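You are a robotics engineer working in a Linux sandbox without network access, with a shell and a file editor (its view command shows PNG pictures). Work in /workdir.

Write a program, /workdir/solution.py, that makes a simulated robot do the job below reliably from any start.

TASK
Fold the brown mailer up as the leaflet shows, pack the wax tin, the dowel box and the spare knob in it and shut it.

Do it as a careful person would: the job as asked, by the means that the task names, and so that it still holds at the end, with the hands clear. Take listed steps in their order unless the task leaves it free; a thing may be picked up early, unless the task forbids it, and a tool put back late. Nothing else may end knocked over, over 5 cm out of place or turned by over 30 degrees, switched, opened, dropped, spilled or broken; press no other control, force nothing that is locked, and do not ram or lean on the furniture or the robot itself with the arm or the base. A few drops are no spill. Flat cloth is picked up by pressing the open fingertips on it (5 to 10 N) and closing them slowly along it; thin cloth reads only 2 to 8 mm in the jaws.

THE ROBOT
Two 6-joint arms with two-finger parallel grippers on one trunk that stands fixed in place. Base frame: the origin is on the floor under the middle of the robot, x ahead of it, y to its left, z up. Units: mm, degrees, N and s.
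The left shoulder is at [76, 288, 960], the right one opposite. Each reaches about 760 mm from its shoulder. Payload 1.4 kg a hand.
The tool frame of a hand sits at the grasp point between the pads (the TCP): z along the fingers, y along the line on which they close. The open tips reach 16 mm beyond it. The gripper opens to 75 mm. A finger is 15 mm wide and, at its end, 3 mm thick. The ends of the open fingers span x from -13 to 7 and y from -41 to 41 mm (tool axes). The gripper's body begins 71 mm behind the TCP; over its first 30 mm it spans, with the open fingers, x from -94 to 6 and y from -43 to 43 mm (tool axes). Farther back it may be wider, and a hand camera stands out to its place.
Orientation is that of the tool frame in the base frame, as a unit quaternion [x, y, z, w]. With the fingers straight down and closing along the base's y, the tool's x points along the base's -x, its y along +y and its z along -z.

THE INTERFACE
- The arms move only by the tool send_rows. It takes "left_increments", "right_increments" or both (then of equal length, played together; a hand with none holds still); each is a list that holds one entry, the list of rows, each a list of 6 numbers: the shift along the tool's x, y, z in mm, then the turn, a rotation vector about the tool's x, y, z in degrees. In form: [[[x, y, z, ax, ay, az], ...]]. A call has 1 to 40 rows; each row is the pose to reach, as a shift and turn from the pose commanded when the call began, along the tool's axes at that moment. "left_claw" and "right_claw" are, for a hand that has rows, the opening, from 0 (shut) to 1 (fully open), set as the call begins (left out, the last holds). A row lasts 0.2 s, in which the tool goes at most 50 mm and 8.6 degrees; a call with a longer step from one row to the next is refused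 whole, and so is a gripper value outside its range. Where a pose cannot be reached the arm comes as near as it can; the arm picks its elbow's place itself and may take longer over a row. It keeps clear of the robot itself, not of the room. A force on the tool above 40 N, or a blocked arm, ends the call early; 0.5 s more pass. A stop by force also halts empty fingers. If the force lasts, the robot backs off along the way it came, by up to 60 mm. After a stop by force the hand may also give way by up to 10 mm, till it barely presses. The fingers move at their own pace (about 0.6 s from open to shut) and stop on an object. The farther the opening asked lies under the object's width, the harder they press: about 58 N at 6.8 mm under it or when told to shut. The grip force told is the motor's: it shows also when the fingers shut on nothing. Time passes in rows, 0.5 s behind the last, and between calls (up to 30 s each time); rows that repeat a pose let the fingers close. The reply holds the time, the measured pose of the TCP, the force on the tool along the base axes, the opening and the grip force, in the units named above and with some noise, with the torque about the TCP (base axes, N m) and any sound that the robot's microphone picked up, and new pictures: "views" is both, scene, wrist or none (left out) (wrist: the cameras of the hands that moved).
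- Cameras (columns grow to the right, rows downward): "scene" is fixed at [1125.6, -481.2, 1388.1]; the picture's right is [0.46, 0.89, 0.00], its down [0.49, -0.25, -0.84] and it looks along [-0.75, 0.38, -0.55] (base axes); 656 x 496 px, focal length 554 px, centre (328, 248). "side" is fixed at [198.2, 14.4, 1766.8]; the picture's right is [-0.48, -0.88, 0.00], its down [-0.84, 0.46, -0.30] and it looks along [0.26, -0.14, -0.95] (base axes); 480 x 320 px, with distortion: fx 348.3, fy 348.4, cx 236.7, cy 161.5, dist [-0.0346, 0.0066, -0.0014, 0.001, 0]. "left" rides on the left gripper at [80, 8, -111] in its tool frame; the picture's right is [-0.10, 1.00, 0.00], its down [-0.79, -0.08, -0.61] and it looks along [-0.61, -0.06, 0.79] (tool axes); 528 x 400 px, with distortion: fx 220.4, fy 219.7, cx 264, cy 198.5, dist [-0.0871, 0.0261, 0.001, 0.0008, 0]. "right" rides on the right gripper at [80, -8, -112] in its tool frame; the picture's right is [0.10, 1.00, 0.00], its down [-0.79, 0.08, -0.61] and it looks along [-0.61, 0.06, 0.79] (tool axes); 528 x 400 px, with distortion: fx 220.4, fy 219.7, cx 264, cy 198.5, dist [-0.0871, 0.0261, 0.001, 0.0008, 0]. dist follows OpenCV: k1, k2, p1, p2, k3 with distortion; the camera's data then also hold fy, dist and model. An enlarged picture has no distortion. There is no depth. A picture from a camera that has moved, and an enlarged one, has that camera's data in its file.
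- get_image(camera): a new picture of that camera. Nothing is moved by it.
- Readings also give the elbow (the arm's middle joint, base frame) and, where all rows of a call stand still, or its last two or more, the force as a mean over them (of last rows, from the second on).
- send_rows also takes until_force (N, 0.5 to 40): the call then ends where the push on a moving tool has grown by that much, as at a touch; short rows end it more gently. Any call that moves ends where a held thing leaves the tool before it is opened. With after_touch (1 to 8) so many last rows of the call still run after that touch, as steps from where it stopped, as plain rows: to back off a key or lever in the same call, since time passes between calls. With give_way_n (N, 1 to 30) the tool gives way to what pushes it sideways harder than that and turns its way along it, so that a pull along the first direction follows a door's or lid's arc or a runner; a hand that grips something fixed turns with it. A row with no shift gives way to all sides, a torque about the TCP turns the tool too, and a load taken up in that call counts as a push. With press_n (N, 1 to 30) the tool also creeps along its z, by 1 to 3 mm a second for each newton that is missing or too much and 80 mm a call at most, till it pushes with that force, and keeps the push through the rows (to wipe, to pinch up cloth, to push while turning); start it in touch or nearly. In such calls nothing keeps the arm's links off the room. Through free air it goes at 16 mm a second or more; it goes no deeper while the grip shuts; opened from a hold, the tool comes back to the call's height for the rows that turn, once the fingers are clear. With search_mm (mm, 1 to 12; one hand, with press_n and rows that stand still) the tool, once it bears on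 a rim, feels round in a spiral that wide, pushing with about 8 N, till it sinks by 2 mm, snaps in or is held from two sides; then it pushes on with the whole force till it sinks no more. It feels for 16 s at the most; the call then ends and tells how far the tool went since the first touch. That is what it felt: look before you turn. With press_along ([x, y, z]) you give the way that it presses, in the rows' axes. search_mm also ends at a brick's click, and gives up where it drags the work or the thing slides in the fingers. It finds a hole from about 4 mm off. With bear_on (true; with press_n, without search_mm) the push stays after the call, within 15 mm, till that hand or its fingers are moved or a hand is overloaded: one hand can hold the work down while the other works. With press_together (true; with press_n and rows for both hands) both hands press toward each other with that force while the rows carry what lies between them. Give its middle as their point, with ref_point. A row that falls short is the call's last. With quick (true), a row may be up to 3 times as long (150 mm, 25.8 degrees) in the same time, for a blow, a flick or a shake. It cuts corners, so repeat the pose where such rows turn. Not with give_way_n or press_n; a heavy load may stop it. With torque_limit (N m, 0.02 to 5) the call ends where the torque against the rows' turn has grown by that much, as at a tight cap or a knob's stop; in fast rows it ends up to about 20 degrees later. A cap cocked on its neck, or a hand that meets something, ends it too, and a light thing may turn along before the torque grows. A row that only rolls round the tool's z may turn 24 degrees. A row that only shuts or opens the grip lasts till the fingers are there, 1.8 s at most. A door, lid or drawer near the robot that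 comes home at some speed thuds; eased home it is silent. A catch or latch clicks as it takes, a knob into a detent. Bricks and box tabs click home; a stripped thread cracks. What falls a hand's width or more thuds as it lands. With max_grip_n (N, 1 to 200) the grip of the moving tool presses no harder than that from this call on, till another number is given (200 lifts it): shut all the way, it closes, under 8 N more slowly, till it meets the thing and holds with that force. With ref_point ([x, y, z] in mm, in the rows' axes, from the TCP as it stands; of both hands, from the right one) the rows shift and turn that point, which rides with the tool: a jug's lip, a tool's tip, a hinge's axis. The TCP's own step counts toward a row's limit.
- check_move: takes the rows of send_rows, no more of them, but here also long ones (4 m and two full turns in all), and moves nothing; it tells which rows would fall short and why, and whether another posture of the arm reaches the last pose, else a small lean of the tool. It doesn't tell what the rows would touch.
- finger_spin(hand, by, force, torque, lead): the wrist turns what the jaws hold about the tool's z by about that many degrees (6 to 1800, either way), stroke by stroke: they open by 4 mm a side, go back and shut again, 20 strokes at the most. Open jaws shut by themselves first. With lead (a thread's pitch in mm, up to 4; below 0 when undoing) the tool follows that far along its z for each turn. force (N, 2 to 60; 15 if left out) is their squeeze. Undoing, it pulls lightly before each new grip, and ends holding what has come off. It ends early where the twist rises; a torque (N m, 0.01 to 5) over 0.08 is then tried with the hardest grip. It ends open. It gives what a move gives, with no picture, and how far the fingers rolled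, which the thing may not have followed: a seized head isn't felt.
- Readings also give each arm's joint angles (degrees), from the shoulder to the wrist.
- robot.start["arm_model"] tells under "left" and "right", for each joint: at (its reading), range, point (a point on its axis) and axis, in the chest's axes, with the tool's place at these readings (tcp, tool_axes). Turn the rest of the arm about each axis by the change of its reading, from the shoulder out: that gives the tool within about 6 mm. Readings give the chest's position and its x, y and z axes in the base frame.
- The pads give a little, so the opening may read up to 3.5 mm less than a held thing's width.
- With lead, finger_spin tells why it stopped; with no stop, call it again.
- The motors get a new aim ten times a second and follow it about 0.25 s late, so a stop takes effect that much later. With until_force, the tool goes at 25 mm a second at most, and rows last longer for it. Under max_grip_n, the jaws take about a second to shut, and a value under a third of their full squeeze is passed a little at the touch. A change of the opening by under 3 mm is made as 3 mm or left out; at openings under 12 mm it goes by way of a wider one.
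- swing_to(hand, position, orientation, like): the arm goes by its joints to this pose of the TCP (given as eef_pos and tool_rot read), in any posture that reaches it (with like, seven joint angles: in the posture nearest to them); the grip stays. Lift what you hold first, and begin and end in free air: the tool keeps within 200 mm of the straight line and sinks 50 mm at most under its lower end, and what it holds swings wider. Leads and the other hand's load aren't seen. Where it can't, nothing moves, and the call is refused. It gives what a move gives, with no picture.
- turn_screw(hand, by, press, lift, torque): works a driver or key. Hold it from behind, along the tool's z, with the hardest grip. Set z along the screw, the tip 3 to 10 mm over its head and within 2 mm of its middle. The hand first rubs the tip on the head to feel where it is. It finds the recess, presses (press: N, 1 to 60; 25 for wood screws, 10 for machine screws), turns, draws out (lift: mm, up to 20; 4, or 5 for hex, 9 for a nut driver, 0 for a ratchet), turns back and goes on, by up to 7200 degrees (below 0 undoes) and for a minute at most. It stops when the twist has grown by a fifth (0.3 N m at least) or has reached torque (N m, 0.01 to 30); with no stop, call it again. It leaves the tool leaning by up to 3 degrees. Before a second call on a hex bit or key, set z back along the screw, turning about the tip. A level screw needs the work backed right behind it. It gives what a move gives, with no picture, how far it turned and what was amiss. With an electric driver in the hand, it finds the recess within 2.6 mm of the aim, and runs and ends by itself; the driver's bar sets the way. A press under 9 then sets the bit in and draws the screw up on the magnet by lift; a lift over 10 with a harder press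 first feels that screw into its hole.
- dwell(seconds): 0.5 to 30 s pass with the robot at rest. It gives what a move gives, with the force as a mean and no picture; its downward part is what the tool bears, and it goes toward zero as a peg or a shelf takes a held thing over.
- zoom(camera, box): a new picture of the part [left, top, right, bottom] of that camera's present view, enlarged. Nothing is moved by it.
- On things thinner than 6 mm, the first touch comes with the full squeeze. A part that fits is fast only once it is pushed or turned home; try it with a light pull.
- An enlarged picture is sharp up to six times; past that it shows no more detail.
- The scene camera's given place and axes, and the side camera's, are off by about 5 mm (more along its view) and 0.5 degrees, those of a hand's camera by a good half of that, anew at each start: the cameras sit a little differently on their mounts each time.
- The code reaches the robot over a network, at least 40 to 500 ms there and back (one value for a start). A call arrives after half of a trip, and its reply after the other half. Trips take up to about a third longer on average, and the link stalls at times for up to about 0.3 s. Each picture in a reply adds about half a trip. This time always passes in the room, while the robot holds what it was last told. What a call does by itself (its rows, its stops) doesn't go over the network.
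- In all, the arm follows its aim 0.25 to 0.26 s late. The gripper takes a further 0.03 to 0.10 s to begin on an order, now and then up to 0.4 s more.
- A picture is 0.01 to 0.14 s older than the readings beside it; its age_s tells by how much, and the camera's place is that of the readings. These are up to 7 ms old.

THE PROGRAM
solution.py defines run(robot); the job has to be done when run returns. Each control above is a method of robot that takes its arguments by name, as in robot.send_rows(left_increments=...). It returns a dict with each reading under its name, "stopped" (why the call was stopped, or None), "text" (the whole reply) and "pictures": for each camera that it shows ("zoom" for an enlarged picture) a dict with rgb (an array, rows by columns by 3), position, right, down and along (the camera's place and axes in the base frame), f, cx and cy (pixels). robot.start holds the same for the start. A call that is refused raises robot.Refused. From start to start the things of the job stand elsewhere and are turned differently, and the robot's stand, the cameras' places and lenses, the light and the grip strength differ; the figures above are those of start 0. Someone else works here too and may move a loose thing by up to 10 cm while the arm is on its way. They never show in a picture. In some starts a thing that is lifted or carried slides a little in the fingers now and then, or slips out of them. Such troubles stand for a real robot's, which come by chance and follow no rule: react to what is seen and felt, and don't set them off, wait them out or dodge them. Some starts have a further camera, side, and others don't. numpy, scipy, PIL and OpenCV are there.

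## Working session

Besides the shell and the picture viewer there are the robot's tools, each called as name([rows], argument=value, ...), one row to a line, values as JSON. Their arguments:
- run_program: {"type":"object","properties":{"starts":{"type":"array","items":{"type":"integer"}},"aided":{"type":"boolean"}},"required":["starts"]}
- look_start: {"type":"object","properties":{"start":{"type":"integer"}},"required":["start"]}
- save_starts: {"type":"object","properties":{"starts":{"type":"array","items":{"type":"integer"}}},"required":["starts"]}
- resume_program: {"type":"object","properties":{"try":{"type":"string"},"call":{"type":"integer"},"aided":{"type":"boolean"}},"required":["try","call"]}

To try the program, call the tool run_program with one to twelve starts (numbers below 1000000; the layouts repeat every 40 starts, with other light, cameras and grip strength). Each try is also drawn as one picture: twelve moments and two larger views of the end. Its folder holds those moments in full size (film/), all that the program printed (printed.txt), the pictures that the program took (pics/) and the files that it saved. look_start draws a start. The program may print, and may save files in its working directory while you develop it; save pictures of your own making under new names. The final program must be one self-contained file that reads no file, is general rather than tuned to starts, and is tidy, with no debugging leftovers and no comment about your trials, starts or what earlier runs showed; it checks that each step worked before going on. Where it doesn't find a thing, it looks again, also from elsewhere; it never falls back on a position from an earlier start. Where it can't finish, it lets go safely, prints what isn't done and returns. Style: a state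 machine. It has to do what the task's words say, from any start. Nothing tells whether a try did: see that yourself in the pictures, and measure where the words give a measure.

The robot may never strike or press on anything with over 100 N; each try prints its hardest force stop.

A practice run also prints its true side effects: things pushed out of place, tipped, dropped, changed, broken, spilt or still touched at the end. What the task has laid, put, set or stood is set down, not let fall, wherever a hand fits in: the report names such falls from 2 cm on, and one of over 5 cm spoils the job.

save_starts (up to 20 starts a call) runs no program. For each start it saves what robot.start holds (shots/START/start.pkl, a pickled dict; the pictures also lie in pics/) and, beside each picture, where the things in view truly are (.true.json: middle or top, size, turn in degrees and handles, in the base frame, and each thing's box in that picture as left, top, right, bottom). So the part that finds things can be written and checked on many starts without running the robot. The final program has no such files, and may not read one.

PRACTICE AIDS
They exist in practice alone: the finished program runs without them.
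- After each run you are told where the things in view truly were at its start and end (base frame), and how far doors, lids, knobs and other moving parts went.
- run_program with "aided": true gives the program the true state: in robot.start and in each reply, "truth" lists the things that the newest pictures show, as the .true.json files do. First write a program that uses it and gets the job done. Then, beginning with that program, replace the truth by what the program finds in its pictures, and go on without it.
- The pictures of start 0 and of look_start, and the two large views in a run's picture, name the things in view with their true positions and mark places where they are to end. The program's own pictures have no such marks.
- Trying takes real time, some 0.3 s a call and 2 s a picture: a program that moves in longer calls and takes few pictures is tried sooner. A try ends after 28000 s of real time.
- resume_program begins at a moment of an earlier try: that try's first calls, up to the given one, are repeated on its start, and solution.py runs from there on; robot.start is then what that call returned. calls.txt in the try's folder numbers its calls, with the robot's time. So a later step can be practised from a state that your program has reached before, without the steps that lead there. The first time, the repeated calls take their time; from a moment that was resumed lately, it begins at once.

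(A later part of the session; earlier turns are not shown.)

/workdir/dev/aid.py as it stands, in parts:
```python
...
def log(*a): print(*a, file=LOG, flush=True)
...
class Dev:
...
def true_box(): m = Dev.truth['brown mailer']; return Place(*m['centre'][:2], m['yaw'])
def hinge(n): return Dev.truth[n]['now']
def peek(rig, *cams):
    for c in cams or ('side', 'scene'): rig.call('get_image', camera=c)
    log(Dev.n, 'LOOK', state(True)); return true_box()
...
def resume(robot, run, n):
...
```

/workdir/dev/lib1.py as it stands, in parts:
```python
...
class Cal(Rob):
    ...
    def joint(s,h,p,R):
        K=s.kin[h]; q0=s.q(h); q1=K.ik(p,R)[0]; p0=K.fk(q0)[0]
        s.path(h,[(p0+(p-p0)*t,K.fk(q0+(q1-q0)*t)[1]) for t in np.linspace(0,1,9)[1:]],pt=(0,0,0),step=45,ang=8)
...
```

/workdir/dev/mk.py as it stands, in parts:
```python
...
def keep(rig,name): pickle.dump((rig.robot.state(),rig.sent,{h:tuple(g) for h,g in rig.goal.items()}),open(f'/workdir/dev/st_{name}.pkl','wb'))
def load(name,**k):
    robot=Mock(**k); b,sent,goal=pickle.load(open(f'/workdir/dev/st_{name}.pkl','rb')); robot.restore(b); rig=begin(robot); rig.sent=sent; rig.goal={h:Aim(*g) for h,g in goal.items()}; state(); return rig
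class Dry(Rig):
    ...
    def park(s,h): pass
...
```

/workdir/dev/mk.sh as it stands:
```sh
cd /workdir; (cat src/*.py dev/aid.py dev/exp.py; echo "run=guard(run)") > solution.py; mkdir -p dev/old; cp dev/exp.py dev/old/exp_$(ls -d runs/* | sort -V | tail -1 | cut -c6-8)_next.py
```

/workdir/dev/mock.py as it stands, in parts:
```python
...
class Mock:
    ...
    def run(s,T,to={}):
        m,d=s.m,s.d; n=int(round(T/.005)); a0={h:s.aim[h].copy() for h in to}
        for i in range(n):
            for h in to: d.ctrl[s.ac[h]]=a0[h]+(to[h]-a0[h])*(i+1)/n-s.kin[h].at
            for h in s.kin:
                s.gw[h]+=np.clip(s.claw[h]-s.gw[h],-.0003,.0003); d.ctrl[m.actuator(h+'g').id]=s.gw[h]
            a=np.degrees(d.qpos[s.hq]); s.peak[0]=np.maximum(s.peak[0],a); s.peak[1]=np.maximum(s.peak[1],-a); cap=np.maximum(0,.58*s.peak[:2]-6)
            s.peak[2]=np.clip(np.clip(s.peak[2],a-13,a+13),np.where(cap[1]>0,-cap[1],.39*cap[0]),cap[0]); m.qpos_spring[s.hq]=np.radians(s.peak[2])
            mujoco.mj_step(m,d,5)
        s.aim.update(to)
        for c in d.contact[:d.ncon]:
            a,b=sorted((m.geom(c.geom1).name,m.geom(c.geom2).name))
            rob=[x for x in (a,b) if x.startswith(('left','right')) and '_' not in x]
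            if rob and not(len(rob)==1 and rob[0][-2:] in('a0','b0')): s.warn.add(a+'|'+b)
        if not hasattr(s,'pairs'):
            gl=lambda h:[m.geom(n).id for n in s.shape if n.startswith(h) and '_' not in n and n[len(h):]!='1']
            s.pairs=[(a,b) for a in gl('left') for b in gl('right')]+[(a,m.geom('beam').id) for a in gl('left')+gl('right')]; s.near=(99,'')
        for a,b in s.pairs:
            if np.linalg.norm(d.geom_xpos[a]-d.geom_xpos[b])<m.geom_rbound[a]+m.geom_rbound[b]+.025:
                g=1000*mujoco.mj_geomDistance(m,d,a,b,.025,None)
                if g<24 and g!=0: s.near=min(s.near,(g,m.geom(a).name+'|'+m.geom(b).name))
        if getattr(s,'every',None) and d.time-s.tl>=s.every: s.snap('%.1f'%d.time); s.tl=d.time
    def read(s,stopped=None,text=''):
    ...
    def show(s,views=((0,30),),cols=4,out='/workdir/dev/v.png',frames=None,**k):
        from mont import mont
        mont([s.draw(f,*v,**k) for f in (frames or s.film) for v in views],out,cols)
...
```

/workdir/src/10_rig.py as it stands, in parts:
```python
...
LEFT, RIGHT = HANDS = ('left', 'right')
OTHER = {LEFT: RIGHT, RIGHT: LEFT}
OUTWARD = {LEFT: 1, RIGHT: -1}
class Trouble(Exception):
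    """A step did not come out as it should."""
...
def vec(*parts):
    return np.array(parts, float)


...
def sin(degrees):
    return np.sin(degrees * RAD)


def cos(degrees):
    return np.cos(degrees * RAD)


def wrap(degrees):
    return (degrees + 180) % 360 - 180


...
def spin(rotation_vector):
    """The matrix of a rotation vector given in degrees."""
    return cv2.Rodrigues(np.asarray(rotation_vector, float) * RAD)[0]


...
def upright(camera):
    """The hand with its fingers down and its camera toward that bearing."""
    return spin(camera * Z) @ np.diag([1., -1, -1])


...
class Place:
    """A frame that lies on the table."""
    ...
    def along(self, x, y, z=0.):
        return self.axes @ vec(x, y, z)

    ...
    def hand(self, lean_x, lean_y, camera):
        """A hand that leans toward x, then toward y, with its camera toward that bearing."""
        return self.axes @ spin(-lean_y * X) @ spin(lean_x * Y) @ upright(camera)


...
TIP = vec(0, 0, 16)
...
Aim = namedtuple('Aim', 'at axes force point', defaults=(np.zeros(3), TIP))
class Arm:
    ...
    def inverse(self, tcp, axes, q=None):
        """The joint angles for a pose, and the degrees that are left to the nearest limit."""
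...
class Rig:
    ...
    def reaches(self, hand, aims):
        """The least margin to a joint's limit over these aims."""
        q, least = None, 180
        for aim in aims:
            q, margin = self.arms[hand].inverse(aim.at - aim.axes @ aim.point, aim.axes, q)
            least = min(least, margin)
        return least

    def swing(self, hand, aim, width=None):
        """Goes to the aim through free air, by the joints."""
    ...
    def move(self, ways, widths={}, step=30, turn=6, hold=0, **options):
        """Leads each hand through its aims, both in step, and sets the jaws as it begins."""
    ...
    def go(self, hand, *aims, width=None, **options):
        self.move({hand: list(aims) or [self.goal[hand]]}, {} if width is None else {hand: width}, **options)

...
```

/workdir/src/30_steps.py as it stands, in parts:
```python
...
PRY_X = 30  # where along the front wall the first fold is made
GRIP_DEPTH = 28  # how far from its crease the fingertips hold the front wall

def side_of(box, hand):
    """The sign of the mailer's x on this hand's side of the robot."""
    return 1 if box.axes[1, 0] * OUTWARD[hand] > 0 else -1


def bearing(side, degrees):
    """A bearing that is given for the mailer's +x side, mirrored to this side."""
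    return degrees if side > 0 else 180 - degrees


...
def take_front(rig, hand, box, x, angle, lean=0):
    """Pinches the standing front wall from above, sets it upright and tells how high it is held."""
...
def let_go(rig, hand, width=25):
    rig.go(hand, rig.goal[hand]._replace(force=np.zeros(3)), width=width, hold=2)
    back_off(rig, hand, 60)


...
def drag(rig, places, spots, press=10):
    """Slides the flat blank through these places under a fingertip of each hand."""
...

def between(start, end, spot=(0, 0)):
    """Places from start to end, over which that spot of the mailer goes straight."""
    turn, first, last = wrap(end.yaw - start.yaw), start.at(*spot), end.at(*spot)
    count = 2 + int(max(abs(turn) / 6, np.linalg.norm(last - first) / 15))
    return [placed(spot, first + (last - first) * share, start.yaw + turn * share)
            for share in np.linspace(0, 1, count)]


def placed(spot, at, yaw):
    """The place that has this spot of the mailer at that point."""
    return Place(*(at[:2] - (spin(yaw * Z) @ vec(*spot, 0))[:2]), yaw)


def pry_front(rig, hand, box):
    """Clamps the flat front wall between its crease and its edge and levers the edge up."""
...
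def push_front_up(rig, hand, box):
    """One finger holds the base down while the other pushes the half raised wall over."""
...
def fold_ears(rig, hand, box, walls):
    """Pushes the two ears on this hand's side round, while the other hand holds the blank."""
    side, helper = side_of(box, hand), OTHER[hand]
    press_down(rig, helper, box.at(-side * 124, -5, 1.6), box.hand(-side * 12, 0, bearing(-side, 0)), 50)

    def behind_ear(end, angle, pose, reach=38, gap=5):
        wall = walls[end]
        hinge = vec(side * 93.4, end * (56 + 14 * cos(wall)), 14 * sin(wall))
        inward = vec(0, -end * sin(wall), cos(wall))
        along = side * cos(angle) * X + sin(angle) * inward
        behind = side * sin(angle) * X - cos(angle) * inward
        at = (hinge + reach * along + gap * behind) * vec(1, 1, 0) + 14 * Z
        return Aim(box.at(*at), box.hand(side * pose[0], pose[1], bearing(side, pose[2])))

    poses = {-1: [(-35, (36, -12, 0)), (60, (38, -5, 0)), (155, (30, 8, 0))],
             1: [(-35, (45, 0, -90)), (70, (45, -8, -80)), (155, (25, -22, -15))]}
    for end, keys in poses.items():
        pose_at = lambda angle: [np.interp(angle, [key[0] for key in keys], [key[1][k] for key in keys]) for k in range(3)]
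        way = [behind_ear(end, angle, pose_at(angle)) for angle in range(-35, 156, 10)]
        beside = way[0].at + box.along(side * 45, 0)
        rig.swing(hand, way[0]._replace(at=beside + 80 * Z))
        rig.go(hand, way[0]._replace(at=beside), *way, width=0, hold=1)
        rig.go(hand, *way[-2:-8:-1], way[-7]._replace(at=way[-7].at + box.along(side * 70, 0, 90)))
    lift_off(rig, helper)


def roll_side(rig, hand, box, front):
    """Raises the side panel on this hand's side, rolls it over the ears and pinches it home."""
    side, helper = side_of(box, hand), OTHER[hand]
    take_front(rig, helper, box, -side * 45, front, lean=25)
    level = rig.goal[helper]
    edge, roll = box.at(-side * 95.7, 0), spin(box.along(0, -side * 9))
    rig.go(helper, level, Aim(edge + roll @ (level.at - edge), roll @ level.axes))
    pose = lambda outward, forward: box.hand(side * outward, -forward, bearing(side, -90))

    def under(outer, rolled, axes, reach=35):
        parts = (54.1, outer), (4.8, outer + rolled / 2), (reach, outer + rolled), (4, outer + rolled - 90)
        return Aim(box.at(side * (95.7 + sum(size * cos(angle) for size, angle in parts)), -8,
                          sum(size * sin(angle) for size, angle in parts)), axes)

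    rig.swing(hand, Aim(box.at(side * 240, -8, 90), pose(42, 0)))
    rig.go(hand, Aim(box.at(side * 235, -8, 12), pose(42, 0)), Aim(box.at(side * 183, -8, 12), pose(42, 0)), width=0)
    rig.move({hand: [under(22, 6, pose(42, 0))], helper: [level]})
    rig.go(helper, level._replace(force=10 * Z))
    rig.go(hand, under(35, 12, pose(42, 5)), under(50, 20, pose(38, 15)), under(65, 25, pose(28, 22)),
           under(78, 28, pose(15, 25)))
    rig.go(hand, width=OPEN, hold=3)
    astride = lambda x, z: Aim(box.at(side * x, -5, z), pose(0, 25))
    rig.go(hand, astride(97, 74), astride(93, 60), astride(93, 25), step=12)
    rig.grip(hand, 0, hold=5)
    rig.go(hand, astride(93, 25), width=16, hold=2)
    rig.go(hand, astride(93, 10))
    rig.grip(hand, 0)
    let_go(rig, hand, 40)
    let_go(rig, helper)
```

```bash
cd /workdir/dev
cat > m3.py <<'E'
from mk import *
rig=load('walls',edge=160); robot=rig.robot
try:
    for h in HANDS:
        box=peek(rig); fold_ears(rig,h,box,{-1:hinge('front wall'),1:hinge('back wall')})
    peek(rig); keep(rig,'ears')
finally: robot.show(((20,35),),4,frames=robot.film[2:10])
E
time python3 m3.py 2>&1 | tail -32
```

```text
2 LOOK 386,0,740,-89 fw=81 bw=76
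3 fold_ears.press_down r w50 e[0 0 0] F[1 2 0] 386,0,740,-89
4 fold_ears.press_down r w50 e[0 0 1] F[ 0  0 17] 386,0,740,-89
6 fold_ears.go l w-0 e[ 3  5 -1] F[0 2 1] 386,0,740,-89 fw=79 lfe=148
7 fold_ears.go l w0 e[ 0  0 -1] F[ 0 -1 -1] 386,0,740,-89 fw=81 lfe=80
   text  touch left_lid_wing|leftbody left_lid_wing|leftrail leftbody|lid lid|rightb1 lid|rightbody right3b|tuck_flap
9 fold_ears.go l w-0 e[6 1 3] F[3 2 1] 304,-69,741,-50 bw=58 lid=25 tf=-6 lbe=28 llw=-53
   text  touch leftbody|lid lid|rightbody
10 fold_ears.go l w0 e[ 0  0 -1] F[ 0 -1 -1] 305,-67,740,-50 bw=64 lid=10
11 fold_ears.lift_off r w50 e[0 0 0] F[ 0  0 -1] 308,-64,740,-49 bw=68 lid=12
13 LOOK 308,-64,740,-49 fw=81 bw=68 lid=12 tf=-6 lfe=80 lbe=28 llw=-53
   text  touch left_lid_wing|leftb1 leftbody|tuck_flap leftrail|tuck_flap rightbody|tuck_flap
14 fold_ears.press_down l w50 e[0 0 0] F[0 2 1] 337,-67,741,12 bw=76 lid=30 llw=-48
   text  touch left_lid_wing|leftb1 leftbody|lid rightbody|tuck_flap near 1 leftcam|beam
15 fold_ears.press_down l w50 e[-1  2  0] F[ 0  1 13] 332,-61,740,21 bw=85 tf=-13 llw=-53
Traceback (most recent call last):
  File "/workdir/dev/m3.py", line 5, in <module>
    box=peek(rig); fold_ears(rig,h,box,{-1:hinge('front wall'),1:hinge('back wall')})
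                   ~~~~~~~~~^^^^^^^^^^^^^^^^^^^^^^^^^^^^^^^^^^^^^^^^^^^^^^^^^^^^^^^^^
  File "all", line 467, in fold_ears
  File "all", line 221, in swing
  File "all", line 160, in command
mk.Trouble: a hand cannot reach [ 357. -255.  847.]
real	0m5.151s
user	0m5.294s
sys	0m0.052s
```

```bash
cd /workdir/dev; cat > cl.py <<'E'
"""clearance search in the mock: best hand orientation for a tip position"""
from mk import *
import mujoco, itertools
def setup(rig,**ang):
    r=rig.robot
    for n,a in ang.items(): r.d.qpos[r.m.joint(n).qposadr[0]]=np.radians(a)
def put(rig,hand,aim,width):
    r=rig.robot; q,mg=rig.arms[hand].inverse(aim.at-aim.axes@aim.point,aim.axes)
    r.d.qpos[r.jq[hand]]=q-r.kin[hand].at
    for f in 'ab': r.d.qpos[r.m.joint(hand+f).qposadr[0]]=width/2000
    mujoco.mj_kinematics(r.m,r.d); return mg
def clear(rig,hand,aim,width=0,ignore=(),tips=(),cap=40):
    """ignore: panels that no part minds; tips: panels that the finger ends may touch"""
    r=rig.robot; m,d=r.m,r.d; mg=put(rig,hand,aim,width)
    if mg<0: return -99,'reach',mg
    mine=[n for n in r.shape if n.startswith(hand) and '_' not in n and n!=hand+'1']
    rest=[n for n in r.shape if n not in mine and n!=hand+'1' and n not in ignore]+['table']; best=(cap,'')
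    for a in mine:
        ia=m.geom(a).id
        for b in rest:
            if a[-2:] in('a0','b0') and (b in tips or b=='table'): continue
            ib=m.geom(b).id
            if b=='table': g=(r.shape[a][0]@d.body(m.geom(a).bodyid[0]).xmat.reshape(3,3).T)[:,2].min()+d.body(m.geom(a).bodyid[0]).xpos[2]*1000-740
            elif np.linalg.norm(d.geom_xpos[ia]-d.geom_xpos[ib])>m.geom_rbound[ia]+m.geom_rbound[ib]+cap/1000: continue
            else: g=1000*mujoco.mj_geomDistance(m,d,ia,ib,cap/1000,None)
            if a[-2:] in('a1','b1') and b in tips: continue
            best=min(best,(g,a[len(hand):]+'|'+b))
    return *best,mg
def search(rig,hand,box,at,lx,ly,cam,top=3,**k):
    side=side_of(box,hand); out=[]
    for p in itertools.product(lx,ly,cam):
        g,who,mg=clear(rig,hand,Aim(box.at(side*at[0],*at[1:]),box.hand(side*p[0],p[1],bearing(side,p[2]))),**k)
        out.append((min(g,2.5*mg),p,g,who,mg))
    out.sort(key=lambda o:-o[0]); return ' ; '.join('%s %.0f %s m%.0f'%o[1:] for o in out[:top])
E
cat > t9.py <<'E'
from cl import *
rig=load('walls',edge=160); box=peek(rig); rig.park(RIGHT)
for a in (-30,0,30,60,90,120,145):
    setup(rig,left_back_ear=a); w=76; z=16
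    at=vec(93.4,56+z*cos(w),0)+40*(cos(a)*X-sin(a)*Y)+6*(sin(a)*X+cos(a)*Y)+z*Z
    print(a,at.round(),search(rig,LEFT,box,at,range(10,70,10),range(-40,21,10),range(-120,31,30),tips=('left_back_ear','left_outer_wall','left_wall_top','left_inner_wall','base')))
E
time python3 t9.py
```

```text
2 LOOK 386,0,740,-89 fw=81 bw=76
-30 [125.  85.  16.] (50, 20, -60) 29 a1|table m19 ; (50, 0, -90) 28 rail|left_lid_wing m38 ; (30, 10, -120) 27 a1|table m32
0 [133.  66.  16.] (50, 0, -90) 31 a1|table m38 ; (40, -30, -120) 31 a1|table m51 ; (30, -40, 0) 30 b1|table m33
30 [131.  45.  16.] (20, -30, 0) 34 rail|front_wall m40 ; (40, -20, -120) 33 a1|table m50 ; (30, -30, 0) 33 b1|table m36
60 [119.  28.  16.] (30, -20, 0) 36 a0|back_wall m43 ; (20, -20, 0) 35 a0|back_wall m47 ; (10, -40, -90) 35 a1|table m38
90 [99. 20. 16.] (10, -40, -90) 34 b1|front_wall m38 ; (30, -10, 30) 32 rail|left_front_ear m26 ; (10, -10, 30) 32 rail|front_wall m33
120 [79. 22. 16.] (10, -40, -90) 32 a0|back_wall m42 ; (20, -10, 30) 30 a0|back_wall m32 ; (20, -40, -90) 30 cam|table m37
145 [64. 32. 16.] (10, -40, -60) 22 body|front_wall m49 ; (30, -20, 0) 22 a0|back_wall m50 ; (10, -40, -90) 22 a0|back_wall m46
real	0m4.996s
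user	0m5.141s
sys	0m0.020s
```

```bash
cd /workdir; python3 - <<'E'
s=open('src/30_steps.py').read()
s=s.replace("""    poses = {-1: [(-35, (36, -12, 0)), (60, (38, -5, 0)), (155, (30, 8, 0))],
             1: [(-35, (45, 0, -90)), (70, (45, -8, -80)), (155, (25, -22, -15))]}""","""    poses = {1: [(-35, (50, 2, -90)), (0, (48, -5, -90)), (30, (38, -22, -95)), (60, (22, -35, -90)), (90, (12, -38, -85))],
             -1: [(-35, (36, -12, 0)), (60, (38, -5, 0)), (155, (30, 8, 0))]}""")
s=s.replace("range(-35, 156, 10)","range(-35, 146, 10)")
s=s.replace("way[-7].at + box.along(side * 70, 0, 90)","way[-7].at + box.along(side * 70, -20, 90)")
open('src/30_steps.py','w').write(s)
E
cd dev; time python3 m3.py 2>&1 | tail -32
```

```text
2 LOOK 386,0,740,-89 fw=81 bw=76
3 fold_ears.press_down r w50 e[0 0 0] F[1 2 0] 386,0,740,-89
4 fold_ears.press_down r w50 e[0 0 1] F[ 0  0 17] 386,0,740,-89
6 fold_ears.go l w-0 e[-2  7 -2] F[-1  3  2] 386,0,740,-89 bw=79 lbe=139
   text  touch left_back_ear|leftb1
7 fold_ears.go l w0 e[0 0 0] F[ 1 -2 -1] 386,0,740,-89 bw=76 lbe=75
9 fold_ears.go l w-0 e[ 2  4 -1] F[0 2 1] 386,0,740,-89 lfe=140
10 fold_ears.go l w0 e[0 0 0] F[ 0 -1 -1] 386,0,740,-89 lfe=75
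11 fold_ears.lift_off r w50 e[0 0 0] F[ 0  0 -1] 386,0,740,-89
13 LOOK 386,0,740,-89 fw=81 bw=76 lfe=75 lbe=75
14 fold_ears.press_down l w50 e[0 0 0] F[-2  2  0] 386,0,740,-89
   text  touch left_back_ear|lefta1 left_front_ear|leftb1
15 fold_ears.press_down l w50 e[-1  2  1] F[-1  1 17] 386,0,740,-89 fw=84 bw=81 lfe=101 lbe=95
   text  touch left_back_ear|lefta1 left_front_ear|leftb1
   text  touch left_back_ear|lefta1 left_front_ear|leftb1
17 fold_ears.go r w-0 e[-3 -7 -3] F[-1 -3  1] 386,0,740,-89 bw=79 rbe=137 lfe=99
   text  touch left_back_ear|lefta1 left_front_ear|leftb1
18 fold_ears.go r w0 e[0 0 0] F[ 1  2 -1] 386,0,740,-89 rbe=74
   text  touch left_back_ear|lefta1 left_front_ear|leftb1
   text  touch left_back_ear|lefta1 left_front_ear|leftb1
20 fold_ears.go r w-0 e[ 3 -3 -1] F[ 0 -2  1] 386,-1,740,-89 rfe=144 lfe=97 lbe=93
   text  touch left_back_ear|lefta1 left_front_ear|leftb1
21 fold_ears.go r w0 e[0 0 0] F[ 0  1 -1] 386,-1,740,-89 fw=82 rfe=78
   text  touch left_back_ear|lefta1 left_front_ear|leftb1
22 fold_ears.lift_off l w50 e[0 0 0] F[ 0  0 -1] 386,-8,740,-88 bw=76 lfe=75 lbe=75
24 LOOK 386,-8,740,-88 fw=81 bw=76 rfe=78 rbe=74 lfe=75 lbe=75
real	0m7.130s
user	0m7.273s
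sys	0m0.032s
```

```bash
cd /workdir; sed -i 's/press_down(rig, helper, box.at(-side \* 124, -5, 1.6), box.hand(-side \* 12, 0, bearing(-side, 0)), 50)/press_down(rig, helper, box.at(-side * 138, -5, 1.6), box.hand(-side * 32, 0, bearing(-side, 0)), OPEN, 16)/' src/30_steps.py; cd dev; python3 m3.py 2>&1 | tail -4; cat > m4.py <<'E'
from mk import *
rig=load('ears',edge=160); robot=rig.robot
try:
    for h in HANDS[:1]:
        box=peek(rig); roll_side(rig,h,box,hinge('front wall'))
    peek(rig); keep(rig,'sides')
finally: robot.show(((0,20),),4,frames=robot.film[4:16],scale=.8,W=380,H=290)
E
time python3 m4.py 2>&1 | tail -42
```

```text
20 fold_ears.go r w-0 e[ 2 -4 -1] F[ 0 -3  1] 386,0,740,-89 rfe=141
21 fold_ears.go r w0 e[0 0 0] F[ 0  1 -1] 386,0,740,-90 rfe=76
22 fold_ears.lift_off l w75 e[0 0 0] F[ 0  0 -1] 386,0,740,-90 lwt=-0
24 LOOK 386,0,740,-90 fw=81 bw=76 rfe=76 rbe=76 rlw=14 lfe=76 lbe=75 llw=14
2 LOOK 386,0,740,-90 fw=81 bw=76 rfe=76 rbe=76 rlw=14 lfe=76 lbe=75 llw=14
3 roll_side.take_front r w0 e[0 0 0] F[-1 -2  0] 386,0,740,-90
4 roll_side.take_front r w50 e[0 0 0] F[ 0 -1  1] 386,0,740,-90
5 roll_side.take_front r w1 e[1 1 0] F[0 0 1] 381,0,740,-90 fw=90
   text  touch front_wall|righta1 front_wall|rightb1
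6 roll_side.take_front r w1 e[-4  0 -1] F[-1  1  8] 381,0,740,-90
   text  touch front_wall|righta1 front_wall|rightb1
7 roll_side.go r w1 e[-1  0  0] F[1 2 0] 385,-2,753,-89 row=7 low=-2
   text  touch front_wall|righta1 front_wall|rightb1
   text  touch front_wall|righta1 front_wall|rightb1
9 roll_side.go l w-0 e[ 0  2 -1] F[ 2  2 -1] 385,-12,744,-90 row=1 low=6 lwt=5 liw=5
   text  touch front_wall|righta1 front_wall|rightb1
10 roll_side.move l w-0 e[ 0  1 -1] F[ 0  1 -1] r w1 e[2 1 1] F[-1 -2  1] 388,0,741,-90 low=11 lwt=18 liw=16
   text  touch front_wall|righta1 front_wall|rightb1
11 roll_side.go r w1 e[ 2  0 -1] F[0 1 6] 388,0,740,-90 low=9
   text  touch front_wall|righta1 front_wall|rightb1
12 roll_side.go l w0 e[0 0 0] F[-1  2  0] 388,-1,741,-89 low=-0
   text  touch front_wall|righta1 front_wall|rightb1
13 roll_side.go l w75 e[0 0 0] F[0 0 0] 387,-1,741,-89
   text  touch front_wall|righta1 front_wall|rightb1
14 roll_side.go l w75 e[0 0 0] F[0 0 1] 387,-2,740,-90
   text  touch front_wall|righta1 front_wall|rightb1
15 roll_side.grip l w1 e[ 0 -2  0] F[ 0 -1 -1] 386,-2,740,-90 lfe=90
   text  touch front_wall|righta1 front_wall|rightb1
16 roll_side.go l w16 e[0 0 0] F[0 0 0] 386,-3,741,-90 lfe=79
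   text  touch front_wall|righta1 front_wall|rightb1
17 roll_side.go l w16 e[0 0 0] F[0 0 1] 386,-3,741,-90
   text  touch front_wall|righta1 front_wall|rightb1 left_front_ear|lefta1 left_front_ear|leftb1
18 roll_side.grip l w1 e[ 0 -2  0] F[ 0 -2 -1] 385,-2,740,-90 lfe=90
   text  touch front_wall|righta1 front_wall|rightb1
19 roll_side.let_go l w40 e[0 0 0] F[0 0 0] 384,-3,740,-90 lfe=76
   text  touch front_wall|righta1 front_wall|rightb1
20 roll_side.let_go l w40 e[0 0 0] F[ 2 -1 -1] 384,-3,740,-90
21 roll_side.let_go r w25 e[0 0 0] F[0 0 0] 385,-4,740,-89 fw=81
22 roll_side.let_go r w25 e[0 0 0] F[ 0  1 -1] 385,-4,740,-89
24 LOOK 385,-4,740,-89 fw=81 bw=76 rfe=76 rbe=76 rlw=14 lfe=76 lbe=75 llw=14 lwt=17 liw=15
real	0m4.432s
user	0m4.584s
sys	0m0.051s
```

View /workdir/dev/v.png

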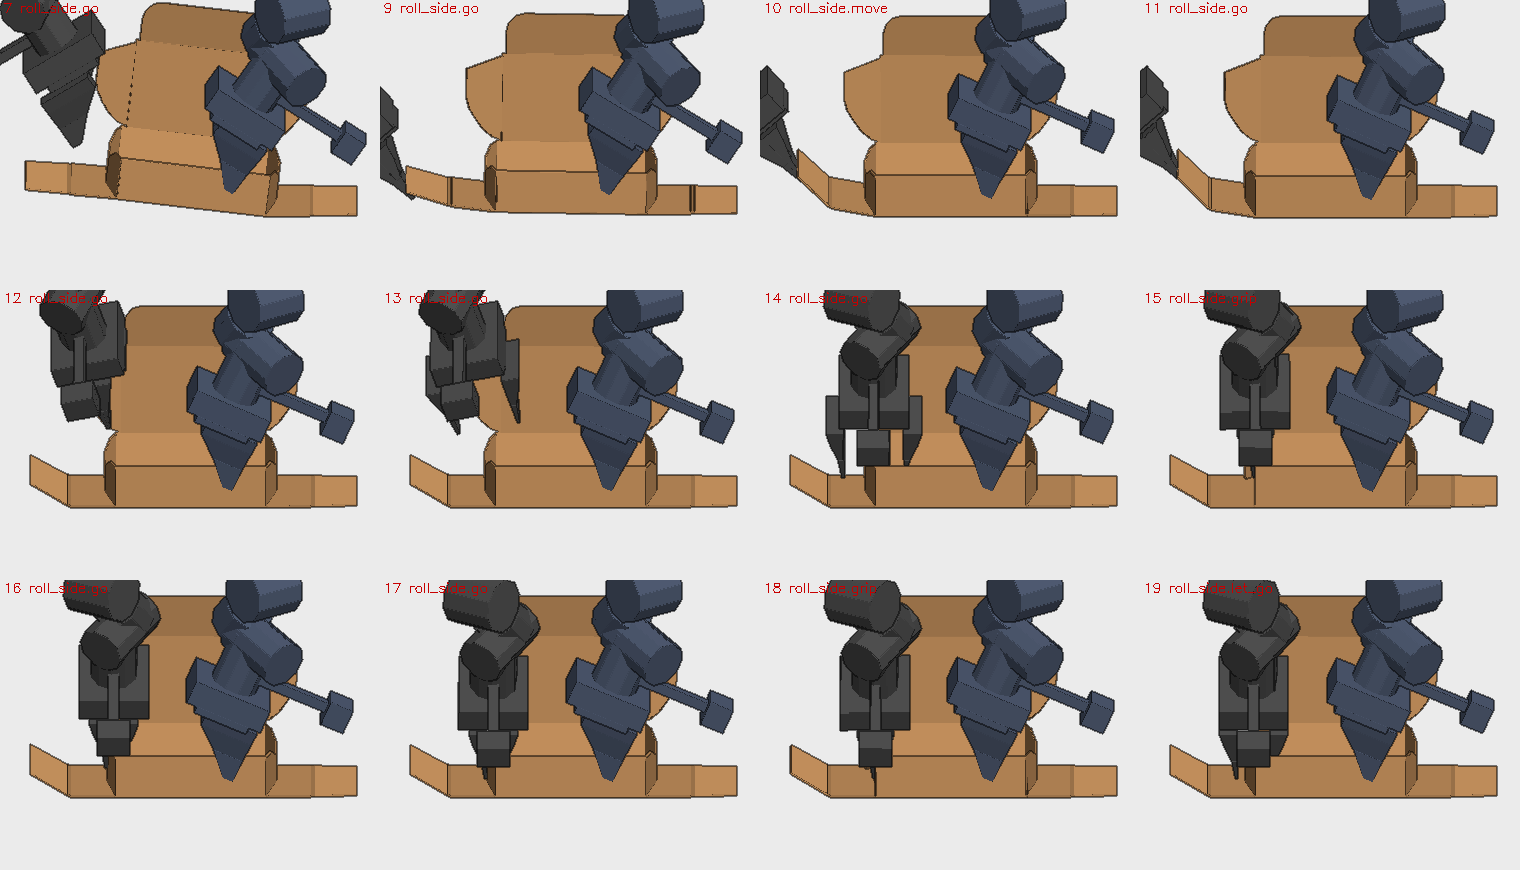

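```bash
cd /workdir; python3 - <<'E'
s=open('src/30_steps.py').read()
a=s.index('def roll_side')
s=s[:a]+'''def roll_side(rig, hand, box, front):
    """Raises the side panel on this hand's side, rolls it over the ears and pinches it home."""
    side, helper = side_of(box, hand), OTHER[hand]
    take_front(rig, helper, box, -side * 45, front, lean=25)
    level = rig.goal[helper]
    edge, roll = box.at(-side * 95.7, 0), spin(box.along(0, -side * 15))
    rig.go(helper, level, Aim(edge + roll @ (level.at - edge), roll @ level.axes))
    gap = 30

    def inner_tip(x, z, outward, forward, point=vec(0, side * gap / 2, 16)):
        return Aim(box.at(side * x, -5, z), box.hand(side * outward, -forward, bearing(side, -90)), point=point)

    rig.swing(hand, inner_tip(235, 110, 45, 0), gap)
    rig.go(hand, inner_tip(235, 30, 45, 0), inner_tip(172, 30, 45, 0))
    rig.move({hand: [inner_tip(155, 36, 45, 3)], helper: [level]})
    rig.go(helper, level._replace(force=10 * Z))
    rig.go(hand, inner_tip(135, 50, 42, 10), inner_tip(118, 65, 36, 18), inner_tip(102, 78, 30, 22))
    rig.go(hand, inner_tip(87, 80, 27, 25), inner_tip(76, 71, 25, 25), inner_tip(71, 57, 22, 25), step=12)
    rig.go(hand, inner_tip(70, 42, 10, 25), step=12)
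    rig.go(hand, inner_tip(71, 20, 0, 25), step=12)
    rig.go(hand, inner_tip(93, 16, 0, 25, TIP), width=0, step=4, hold=4)
    let_go(rig, hand, 30)
    let_go(rig, helper)
'''
open('src/30_steps.py','w').write(s)
s=open('dev/mock.py').read()
s=s.replace("rob[0][-2:] in('a0','b0')","rob[0][-2:] in('a0','b0','a1','b1')")
open('dev/mock.py','w').write(s)
E
cd dev; sed -i 's/robot.film\[4:16\]/robot.film[5:13]/' m4.py; time python3 m4.py 2>&1 | tail -n +6
```

```text
7 roll_side.go r w1 e[0 1 0] F[1 2 0] 386,-4,761,-89 row=12 low=-2
9 roll_side.go l w30 e[ 0  1 -1] F[ 2  2 -1] 386,-9,753,-90 fw=88 row=7 low=7 lwt=5 liw=5
10 roll_side.move l w30 e[ 0  3 -3] F[ 2  3 -1] r w1 e[ 1 -4  0] F[-2 -4  3] 387,-4,741,-90 row=0 low=12 lwt=31 liw=26
11 roll_side.go r w1 e[ 0 -5 -2] F[0 0 7] 388,-4,740,-90
12 roll_side.go l w30 e[-1  3 -2] F[ 2  2 -1] 387,-5,740,-90 lfe=81 low=21 lwt=46 liw=42
13 roll_side.go l w30 e[ 1 -5  8] F[-7  7 18] 387,-6,740,-90 fw=89 lfe=86 lbe=105 low=40 lwt=73 liw=49
   text force
14 roll_side.go l w30 e[0 0 0] F[1 0 4] 387,-7,740,-90 bw=78 lbe=103 low=38 lwt=69 liw=53
Traceback (most recent call last):
  File "/workdir/dev/m4.py", line 5, in <module>
    box=peek(rig); roll_side(rig,h,box,hinge('front wall'))
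                   ~~~~~~~~~^^^^^^^^^^^^^^^^^^^^^^^^^^^^^^^
  File "all", line 491, in roll_side
  File "all", line 282, in go
  File "all", line 255, in move
  File "all", line 530, in play
  File "all", line 279, in play
mk.Trouble: a move was stopped (force)
real	0m2.976s
user	0m3.024s
sys	0m0.076s
```

View /workdir/dev/v.png

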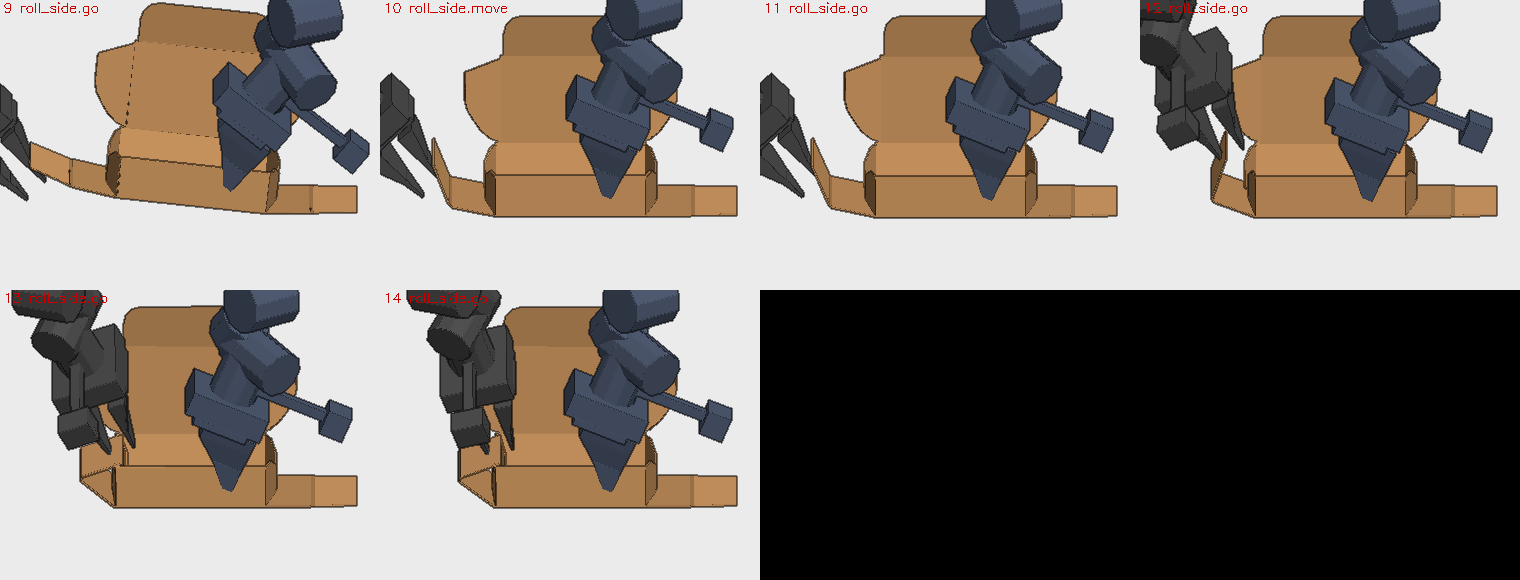

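```bash
cd /workdir; python3 - <<'E'
s=open('src/30_steps.py').read()
a=s.index('def roll_side')
s=s[:a]+'''def roll_side(rig, hand, box, front):
    """Raises the side panel on this hand's side, rolls it over the ears and pinches it home."""
    side, helper = side_of(box, hand), OTHER[hand]
    take_front(rig, helper, box, -side * 50, front, lean=15)
    level = rig.goal[helper]
    edge, roll = box.at(-side * 95.7, 0), spin(box.along(0, -side * 24))
    rig.go(helper, level, Aim(edge + roll @ (level.at - edge), roll @ level.axes))

    def inner_tip(x, z, outward, forward, gap=30):
        return Aim(box.at(side * x, -5, z), box.hand(side * outward, -forward, bearing(side, -90)),
                   point=vec(0, side * gap / 2, 16))

    rig.swing(hand, inner_tip(235, 110, 62, 0, 0), 0)
    rig.go(hand, inner_tip(225, 50, 65, 0, 0), inner_tip(143, 42, 65, 0, 0))
    rig.move({hand: [inner_tip(132, 42, 60, 0, 0)], helper: [level]})
    rig.go(helper, level._replace(force=10 * Z))
    rig.go(hand, inner_tip(122, 48, 50, 5, 0), inner_tip(112, 56, 40, 15, 0))
    rig.go(hand, inner_tip(108, 64, 35, 18), inner_tip(101, 76, 30, 22), width=30)
    rig.go(hand, inner_tip(87, 78, 27, 25), inner_tip(76, 70, 25, 25), inner_tip(71, 57, 22, 25), step=12)
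    rig.go(hand, inner_tip(70, 42, 10, 25), step=12)
    rig.go(hand, inner_tip(71, 20, 0, 25), step=12)
    rig.go(hand, inner_tip(93, 16, 0, 25, 0), width=0, step=4, hold=4)
    let_go(rig, hand, 30)
    let_go(rig, helper)
'''
open('src/30_steps.py','w').write(s)
E
cd dev; sed -i 's/robot.film\[5:13\]/robot.film[5:17]/' m4.py; time python3 m4.py 2>&1 | tail -n +6
```

```text
7 roll_side.go r w1 e[1 1 1] F[1 2 0] 386,-8,772,-89 fw=88 rfe=78 row=18 low=-2
9 roll_side.go l w-0 e[0 0 0] F[ 2  2 -1] 387,-13,764,-90 rfe=76 row=13 low=3 lwt=2 liw=2
10 roll_side.move l w-0 e[ 0  2 -2] F[ 2  2 -1] r w1 e[ 1 -2  0] F[-2 -3  1] 387,-2,740,-90 fw=90 row=3 lfe=87 low=47 liw=-0
11 roll_side.go r w1 e[ 1 -2 -1] F[4 0 8] 387,-2,740,-90
12 roll_side.go l w-0 e[ 0  3 -3] F[ 2  2 -1] 385,-3,741,-90 bw=74 lbe=83 low=69
13 roll_side.go l w30 e[-1  3 -3] F[ 2  2 -1] 384,-4,741,-90 lfe=89 lbe=86 low=78 lwt=10 liw=8
14 roll_side.go l w30 e[1 0 1] F[-2  3  4] 384,-4,740,-90 lbe=92 low=90 lwt=55 liw=42
15 roll_side.go l w30 e[ 3 -4  3] F[-1  2  3] 384,-4,740,-90 bw=76 lbe=88 low=87 lwt=65 liw=60
   text  near 24 leftbody|rightbody
16 roll_side.go l w30 e[ 5 -7  3] F[-1  1  2] 384,-4,740,-90 lwt=69 liw=80
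17 roll_side.go l w4 e[ 5 -3  4] F[-1 -4  8] 384,-4,740,-90 low=90 lwt=52 liw=128
18 roll_side.let_go l w30 e[ 4 -6  2] F[ 0 -1  1] 383,-4,740,-90 bw=78 low=88 lwt=63 liw=97
19 roll_side.let_go l w30 e[1 0 0] F[ 2 -1 -1] 383,-4,740,-90 bw=76 lbe=75 low=46 lwt=35 liw=69
20 roll_side.let_go r w25 e[0 0 0] F[0 0 0] 384,-4,740,-89 fw=81 lfe=79
21 roll_side.let_go r w25 e[0 0 0] F[ 0  1 -1] 384,-4,740,-89
23 LOOK 384,-4,740,-89 fw=81 bw=76 rfe=76 rbe=76 rlw=14 row=3 lfe=79 lbe=75 llw=14 low=46 lwt=35 liw=69
real	0m4.827s
user	0m4.817s
sys	0m0.087s
```

View /workdir/dev/v.png

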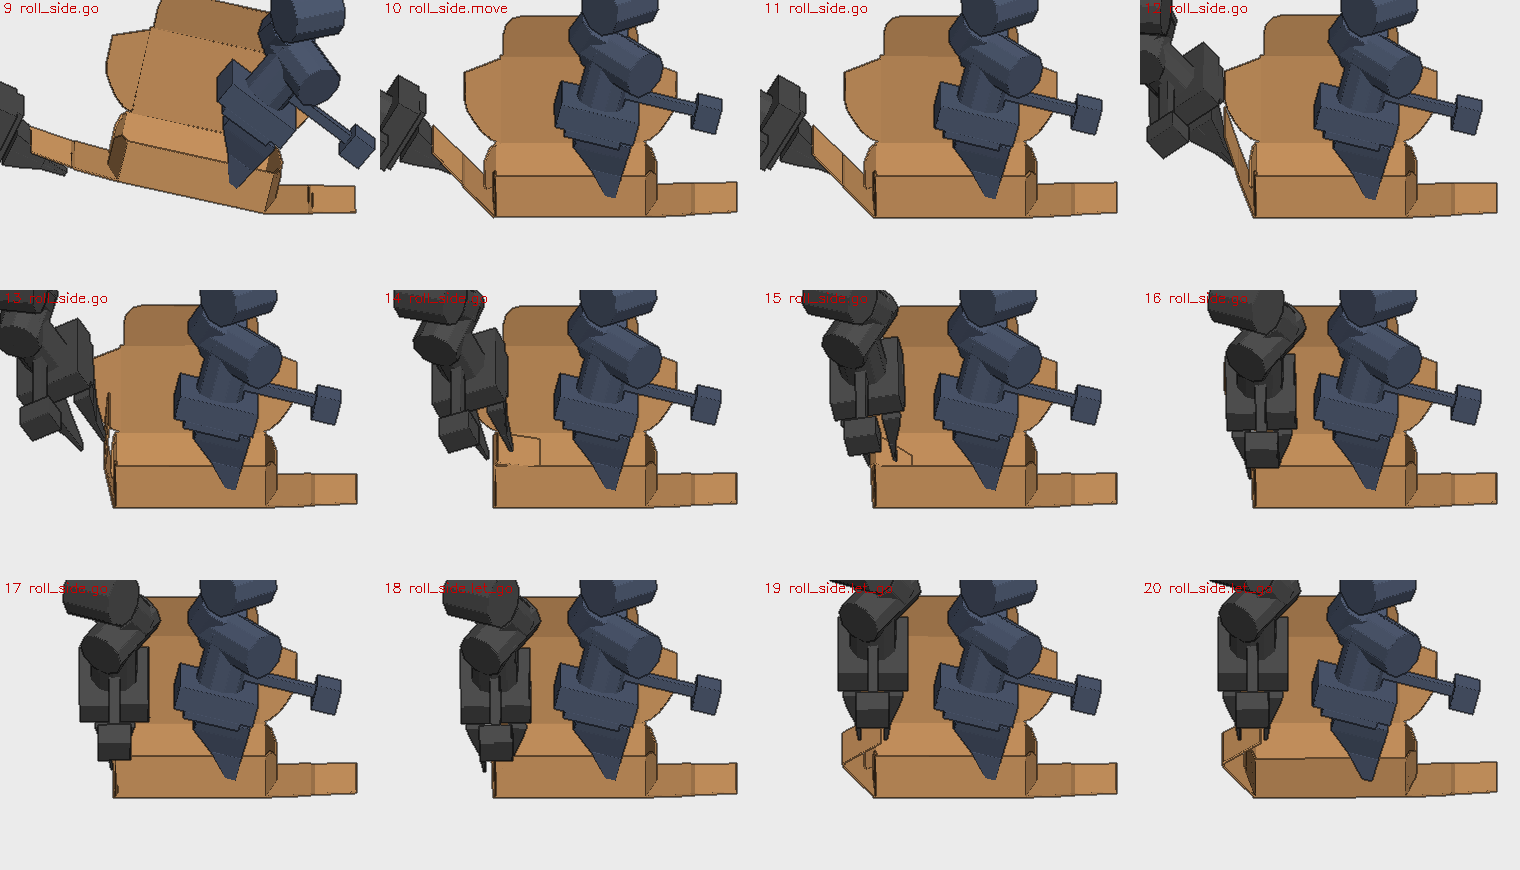

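```bash
cd /workdir; python3 - <<'E'
s=open('src/30_steps.py').read()
s=s.replace("inner_tip(143, 42, 65, 0, 0))","inner_tip(152, 44, 65, 0, 0))").replace("inner_tip(132, 42, 60, 0, 0)","inner_tip(134, 42, 60, 0, 0)")
s=s.replace('''def between(''','''def plan_drag(rig, box, goal, edge):
    """The longest slide toward the goal for which both hands find a spot on the blank."""
    turn = wrap(goal.yaw - box.yaw)
    for share in (1, .7, .5, .35, .2):
        swept = turn * share
        if abs(swept) > 70:
            continue
        hub = goal.at(*HUB)
        if abs(turn) > 30:
            hub[0] = min(hub[0], edge + 110)
        first = box.at(*HUB)
        places = between(box, placed(HUB, first + (hub - first) * min(1, 1.5 * share), box.yaw + 1.1 * swept), HUB)
        tracks = np.array([[place.at(*spot) for place in places[::max(1, len(places) // 3)] + places[-1:]]
                           for spot in SPOTS])
        free = {hand: [k for k, track in enumerate(tracks) if track[:, 0].min() > max(edge + 18, 205)
                       and (track[:, 1] * OUTWARD[hand]).min() > -160
                       and rig.reaches(hand, [Aim(at, upright(125 * OUTWARD[hand])) for at in track]) > 12]
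                for hand in HANDS}
        pairs = [(np.linalg.norm(tracks[a, 0] - tracks[b, 0]), a, b) for a in free[LEFT] for b in free[RIGHT]
                 if (tracks[a, :, 1] - tracks[b, :, 1]).min() > 150]
        if pairs and max(pairs)[0] > 280 * share:
            return places, {LEFT: SPOTS[max(pairs)[1]], RIGHT: SPOTS[max(pairs)[2]]}
    raise Trouble('the hands find no hold on the blank')


def between(''')
s=s.replace('''GRIP_DEPTH = 28''','''HUB = (0, 46)  # the middle of the flat blank
SPOTS = [(side * x, y) for side in (1, -1) for x, y in (
    (180, 28), (180, -28), (124, 0), (115, 80), (115, -80), (55, -82), (60, 82), (105, 178), (45, 242), (60, 150),
    (60, 0))]
GRIP_DEPTH = 28''')
open('src/30_steps.py','w').write(s)
E
cat > dev/exp.py <<'E'
def run(robot):
    rig=resume(robot,'034_start9',27); box=true_box(); goal=Place(405,110,100); Dev.quiet=True; Dev.side=False
    for i in range(7):
        if abs(wrap(goal.yaw-box.yaw))<6 and np.linalg.norm(goal.origin-box.origin)<18: break
        places,spots=plan_drag(rig,box,goal,160); log(spots,places[-1].origin,places[-1].yaw)
        drag(rig,places,spots); box=peek(rig)
    Dev.quiet=False; Dev.side=True
    rig.park(RIGHT)
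    for i in range(4):
        if hinge('front wall')>15: break
        pry_front(rig,LEFT,box); box=peek(rig)
    push_front_up(rig,LEFT,box); box=peek(rig)
E
sh dev/mk.sh; tail -3 runs/034_start9/calls.txt; tail -5 runs/034_start9/log.txt
```

```text
25 32.6 s get_image
26 32.8 s get_image
27 32.9 s get_image
21 drag.press_down r w0 e[2 1 0] F[ 0  0 10] 286,90,741,-64
23 drag.move l w0 e[-2 -2  0] F[ 1  0 10] r w0 e[7 8 0] F[-1  0  9] 355,76,741,3
25 drag.move l w0 e[-1 -1  0] F[ 0  1 -1] r w0 e[0 0 1] F[-2  0  1] 355,75,741,3
27 LOOK 355,75,741,3
g:569 run:576 drag:359 press_down:341 swing:221 command:160  Trouble('a hand cannot reach [540.  79. 848.]')
```

resume_program(try="034_start9", call=27, aided=true)

```text
start 9: the program ran to its end; ended at 35 s after 1 calls; force stops 0; side effects: none; picture: runs/035_start9/film.png
truly, at the start (base frame, mm): brown mailer middle [321.0, 111.0, 741.0], turned -61.0 degrees; wax tin middle [451.0, 451.0, 750.0], turned 166.0 degrees; brown mailer inside top [325.0, 113.0, 742.0], turned -61.0 degrees; dowel box middle [268.0, -310.0, 750.0], turned -151.0 degrees; spare knob middle [451.0, -114.0, 751.0], turned 59.0 degrees; brown mailer left back ear middle [336.0, 254.0, 741.0], turned to 0.0 degrees (shut 90.0, open 0.0); brown mailer back wall middle [394.0, 151.0, 741.0], turned to -0.0 degrees (shut 90.0, open 0.0); brown mailer left outer wall middle [263.0, 219.0, 741.0], turned to -0.0 degrees (shut 90.0, open 0.0); brown mailer left wall top middle [249.0, 245.0, 741.0], turned to 0.0 degrees (shut 90.0, open 0.0); brown mailer left lid wing middle [416.0, 285.0, 741.0], turned to 0.0 degrees (shut 90.0, open 0.0); brown mailer right front ear middle [306.0, -31.0, 741.0], turned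 to -0.0 degrees (shut 90.0, open 0.0); brown mailer left inner wall middle [235.0, 270.0, 741.0], turned to 0.0 degrees (shut 90.0, open 0.0); brown mailer lid middle [466.0, 190.0, 741.0], turned to -0.0 degrees (shut 90.0, open 0.0); brown mailer right inner wall middle [408.0, -48.0, 741.0], turned to 0.0 degrees (shut 90.0, open 0.0); brown mailer left front ear middle [193.0, 176.0, 741.0], turned to -0.0 degrees (shut 90.0, open 0.0); brown mailer right wall top middle [394.0, -23.0, 741.0], turned to 0.0 degrees (shut 90.0, open 0.0)
truly, at the end (base frame, mm): brown mailer middle [355.0, 75.0, 741.0], turned 3.0 degrees; wax tin middle [451.0, 451.0, 750.0], turned 166.0 degrees; brown mailer inside top [355.0, 79.0, 742.0], turned 3.0 degrees; dowel box middle [268.0, -310.0, 750.0], turned -151.0 degrees; spare knob middle [451.0, -114.0, 751.0], turned 59.0 degrees; brown mailer front wall middle [360.0, -7.0, 741.0], turned to 0.0 degrees (shut 90.0, open 0.0); brown mailer back wall middle [350.0, 158.0, 741.0], turned to -0.1 degrees (shut 90.0, open 0.0); brown mailer lid middle [345.0, 240.0, 741.0], turned to 0.0 degrees (shut 90.0, open 0.0); brown mailer right lid wing middle [453.0, 248.0, 741.0], turned to 0.1 degrees (shut 90.0, open 0.0); brown mailer right back ear middle [468.0, 163.0, 741.0], turned to 0.1 degrees (shut 90.0, open 0.0); brown mailer right front ear middle [477.0, 1.0, 741.0], turned to 0.0 degrees (shut 90.0, open 0.0); brown mailer right outer wall middle [478.0, 82.0, 741.0], turned to 0.0 degrees (shut 90.0, open 0.0); brown mailer tuck flap middle [341.0, 319.0, 741.0], turned to 0.1 degrees (shut 90.0, open 0.0); brown mailer right wall top middle [507.0, 84.0, 741.0], turned to -0.0 degrees (shut 90.0, open 0.0);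 brown mailer left front ear middle [242.0, -13.0, 741.0], turned to 0.0 degrees (shut 90.0, open 0.0); brown mailer left lid wing middle [238.0, 236.0, 741.0], turned to 0.0 degrees (shut 90.0, open 0.0)
truly, parts that move: brown mailer left back ear turns from 90 (shut) to 0 (open) degrees: 0 at the start, 0 to 0 on the way, 0 at the end; brown mailer back wall turns from 90 (shut) to 0 (open) degrees: -0 at the start, -0.1 to -0 on the way, -0.1 at the end; brown mailer left outer wall turns from 90 (shut) to 0 (open) degrees: -0 at the start, -0 to -0 on the way, 0 at the end; brown mailer left wall top turns from 90 (shut) to 0 (open) degrees: 0 at the start, 0 to 0 on the way, 0 at the end; brown mailer left lid wing turns from 90 (shut) to 0 (open) degrees: 0 at the start, 0 to 0.1 on the way, 0 at the end; brown mailer right front ear turns from 90 (shut) to 0 (open) degrees: -0 at the start, -0 to -0 on the way, 0 at the end; brown mailer left inner wall turns from 90 (shut) to 0 (open) degrees: 0 at the start, 0 to 0 on the way, 0 at the end; brown mailer lid turns from 90 (shut) to 0 (open) degrees: -0 at the start, -0 to -0 on the way, 0 at the end
```

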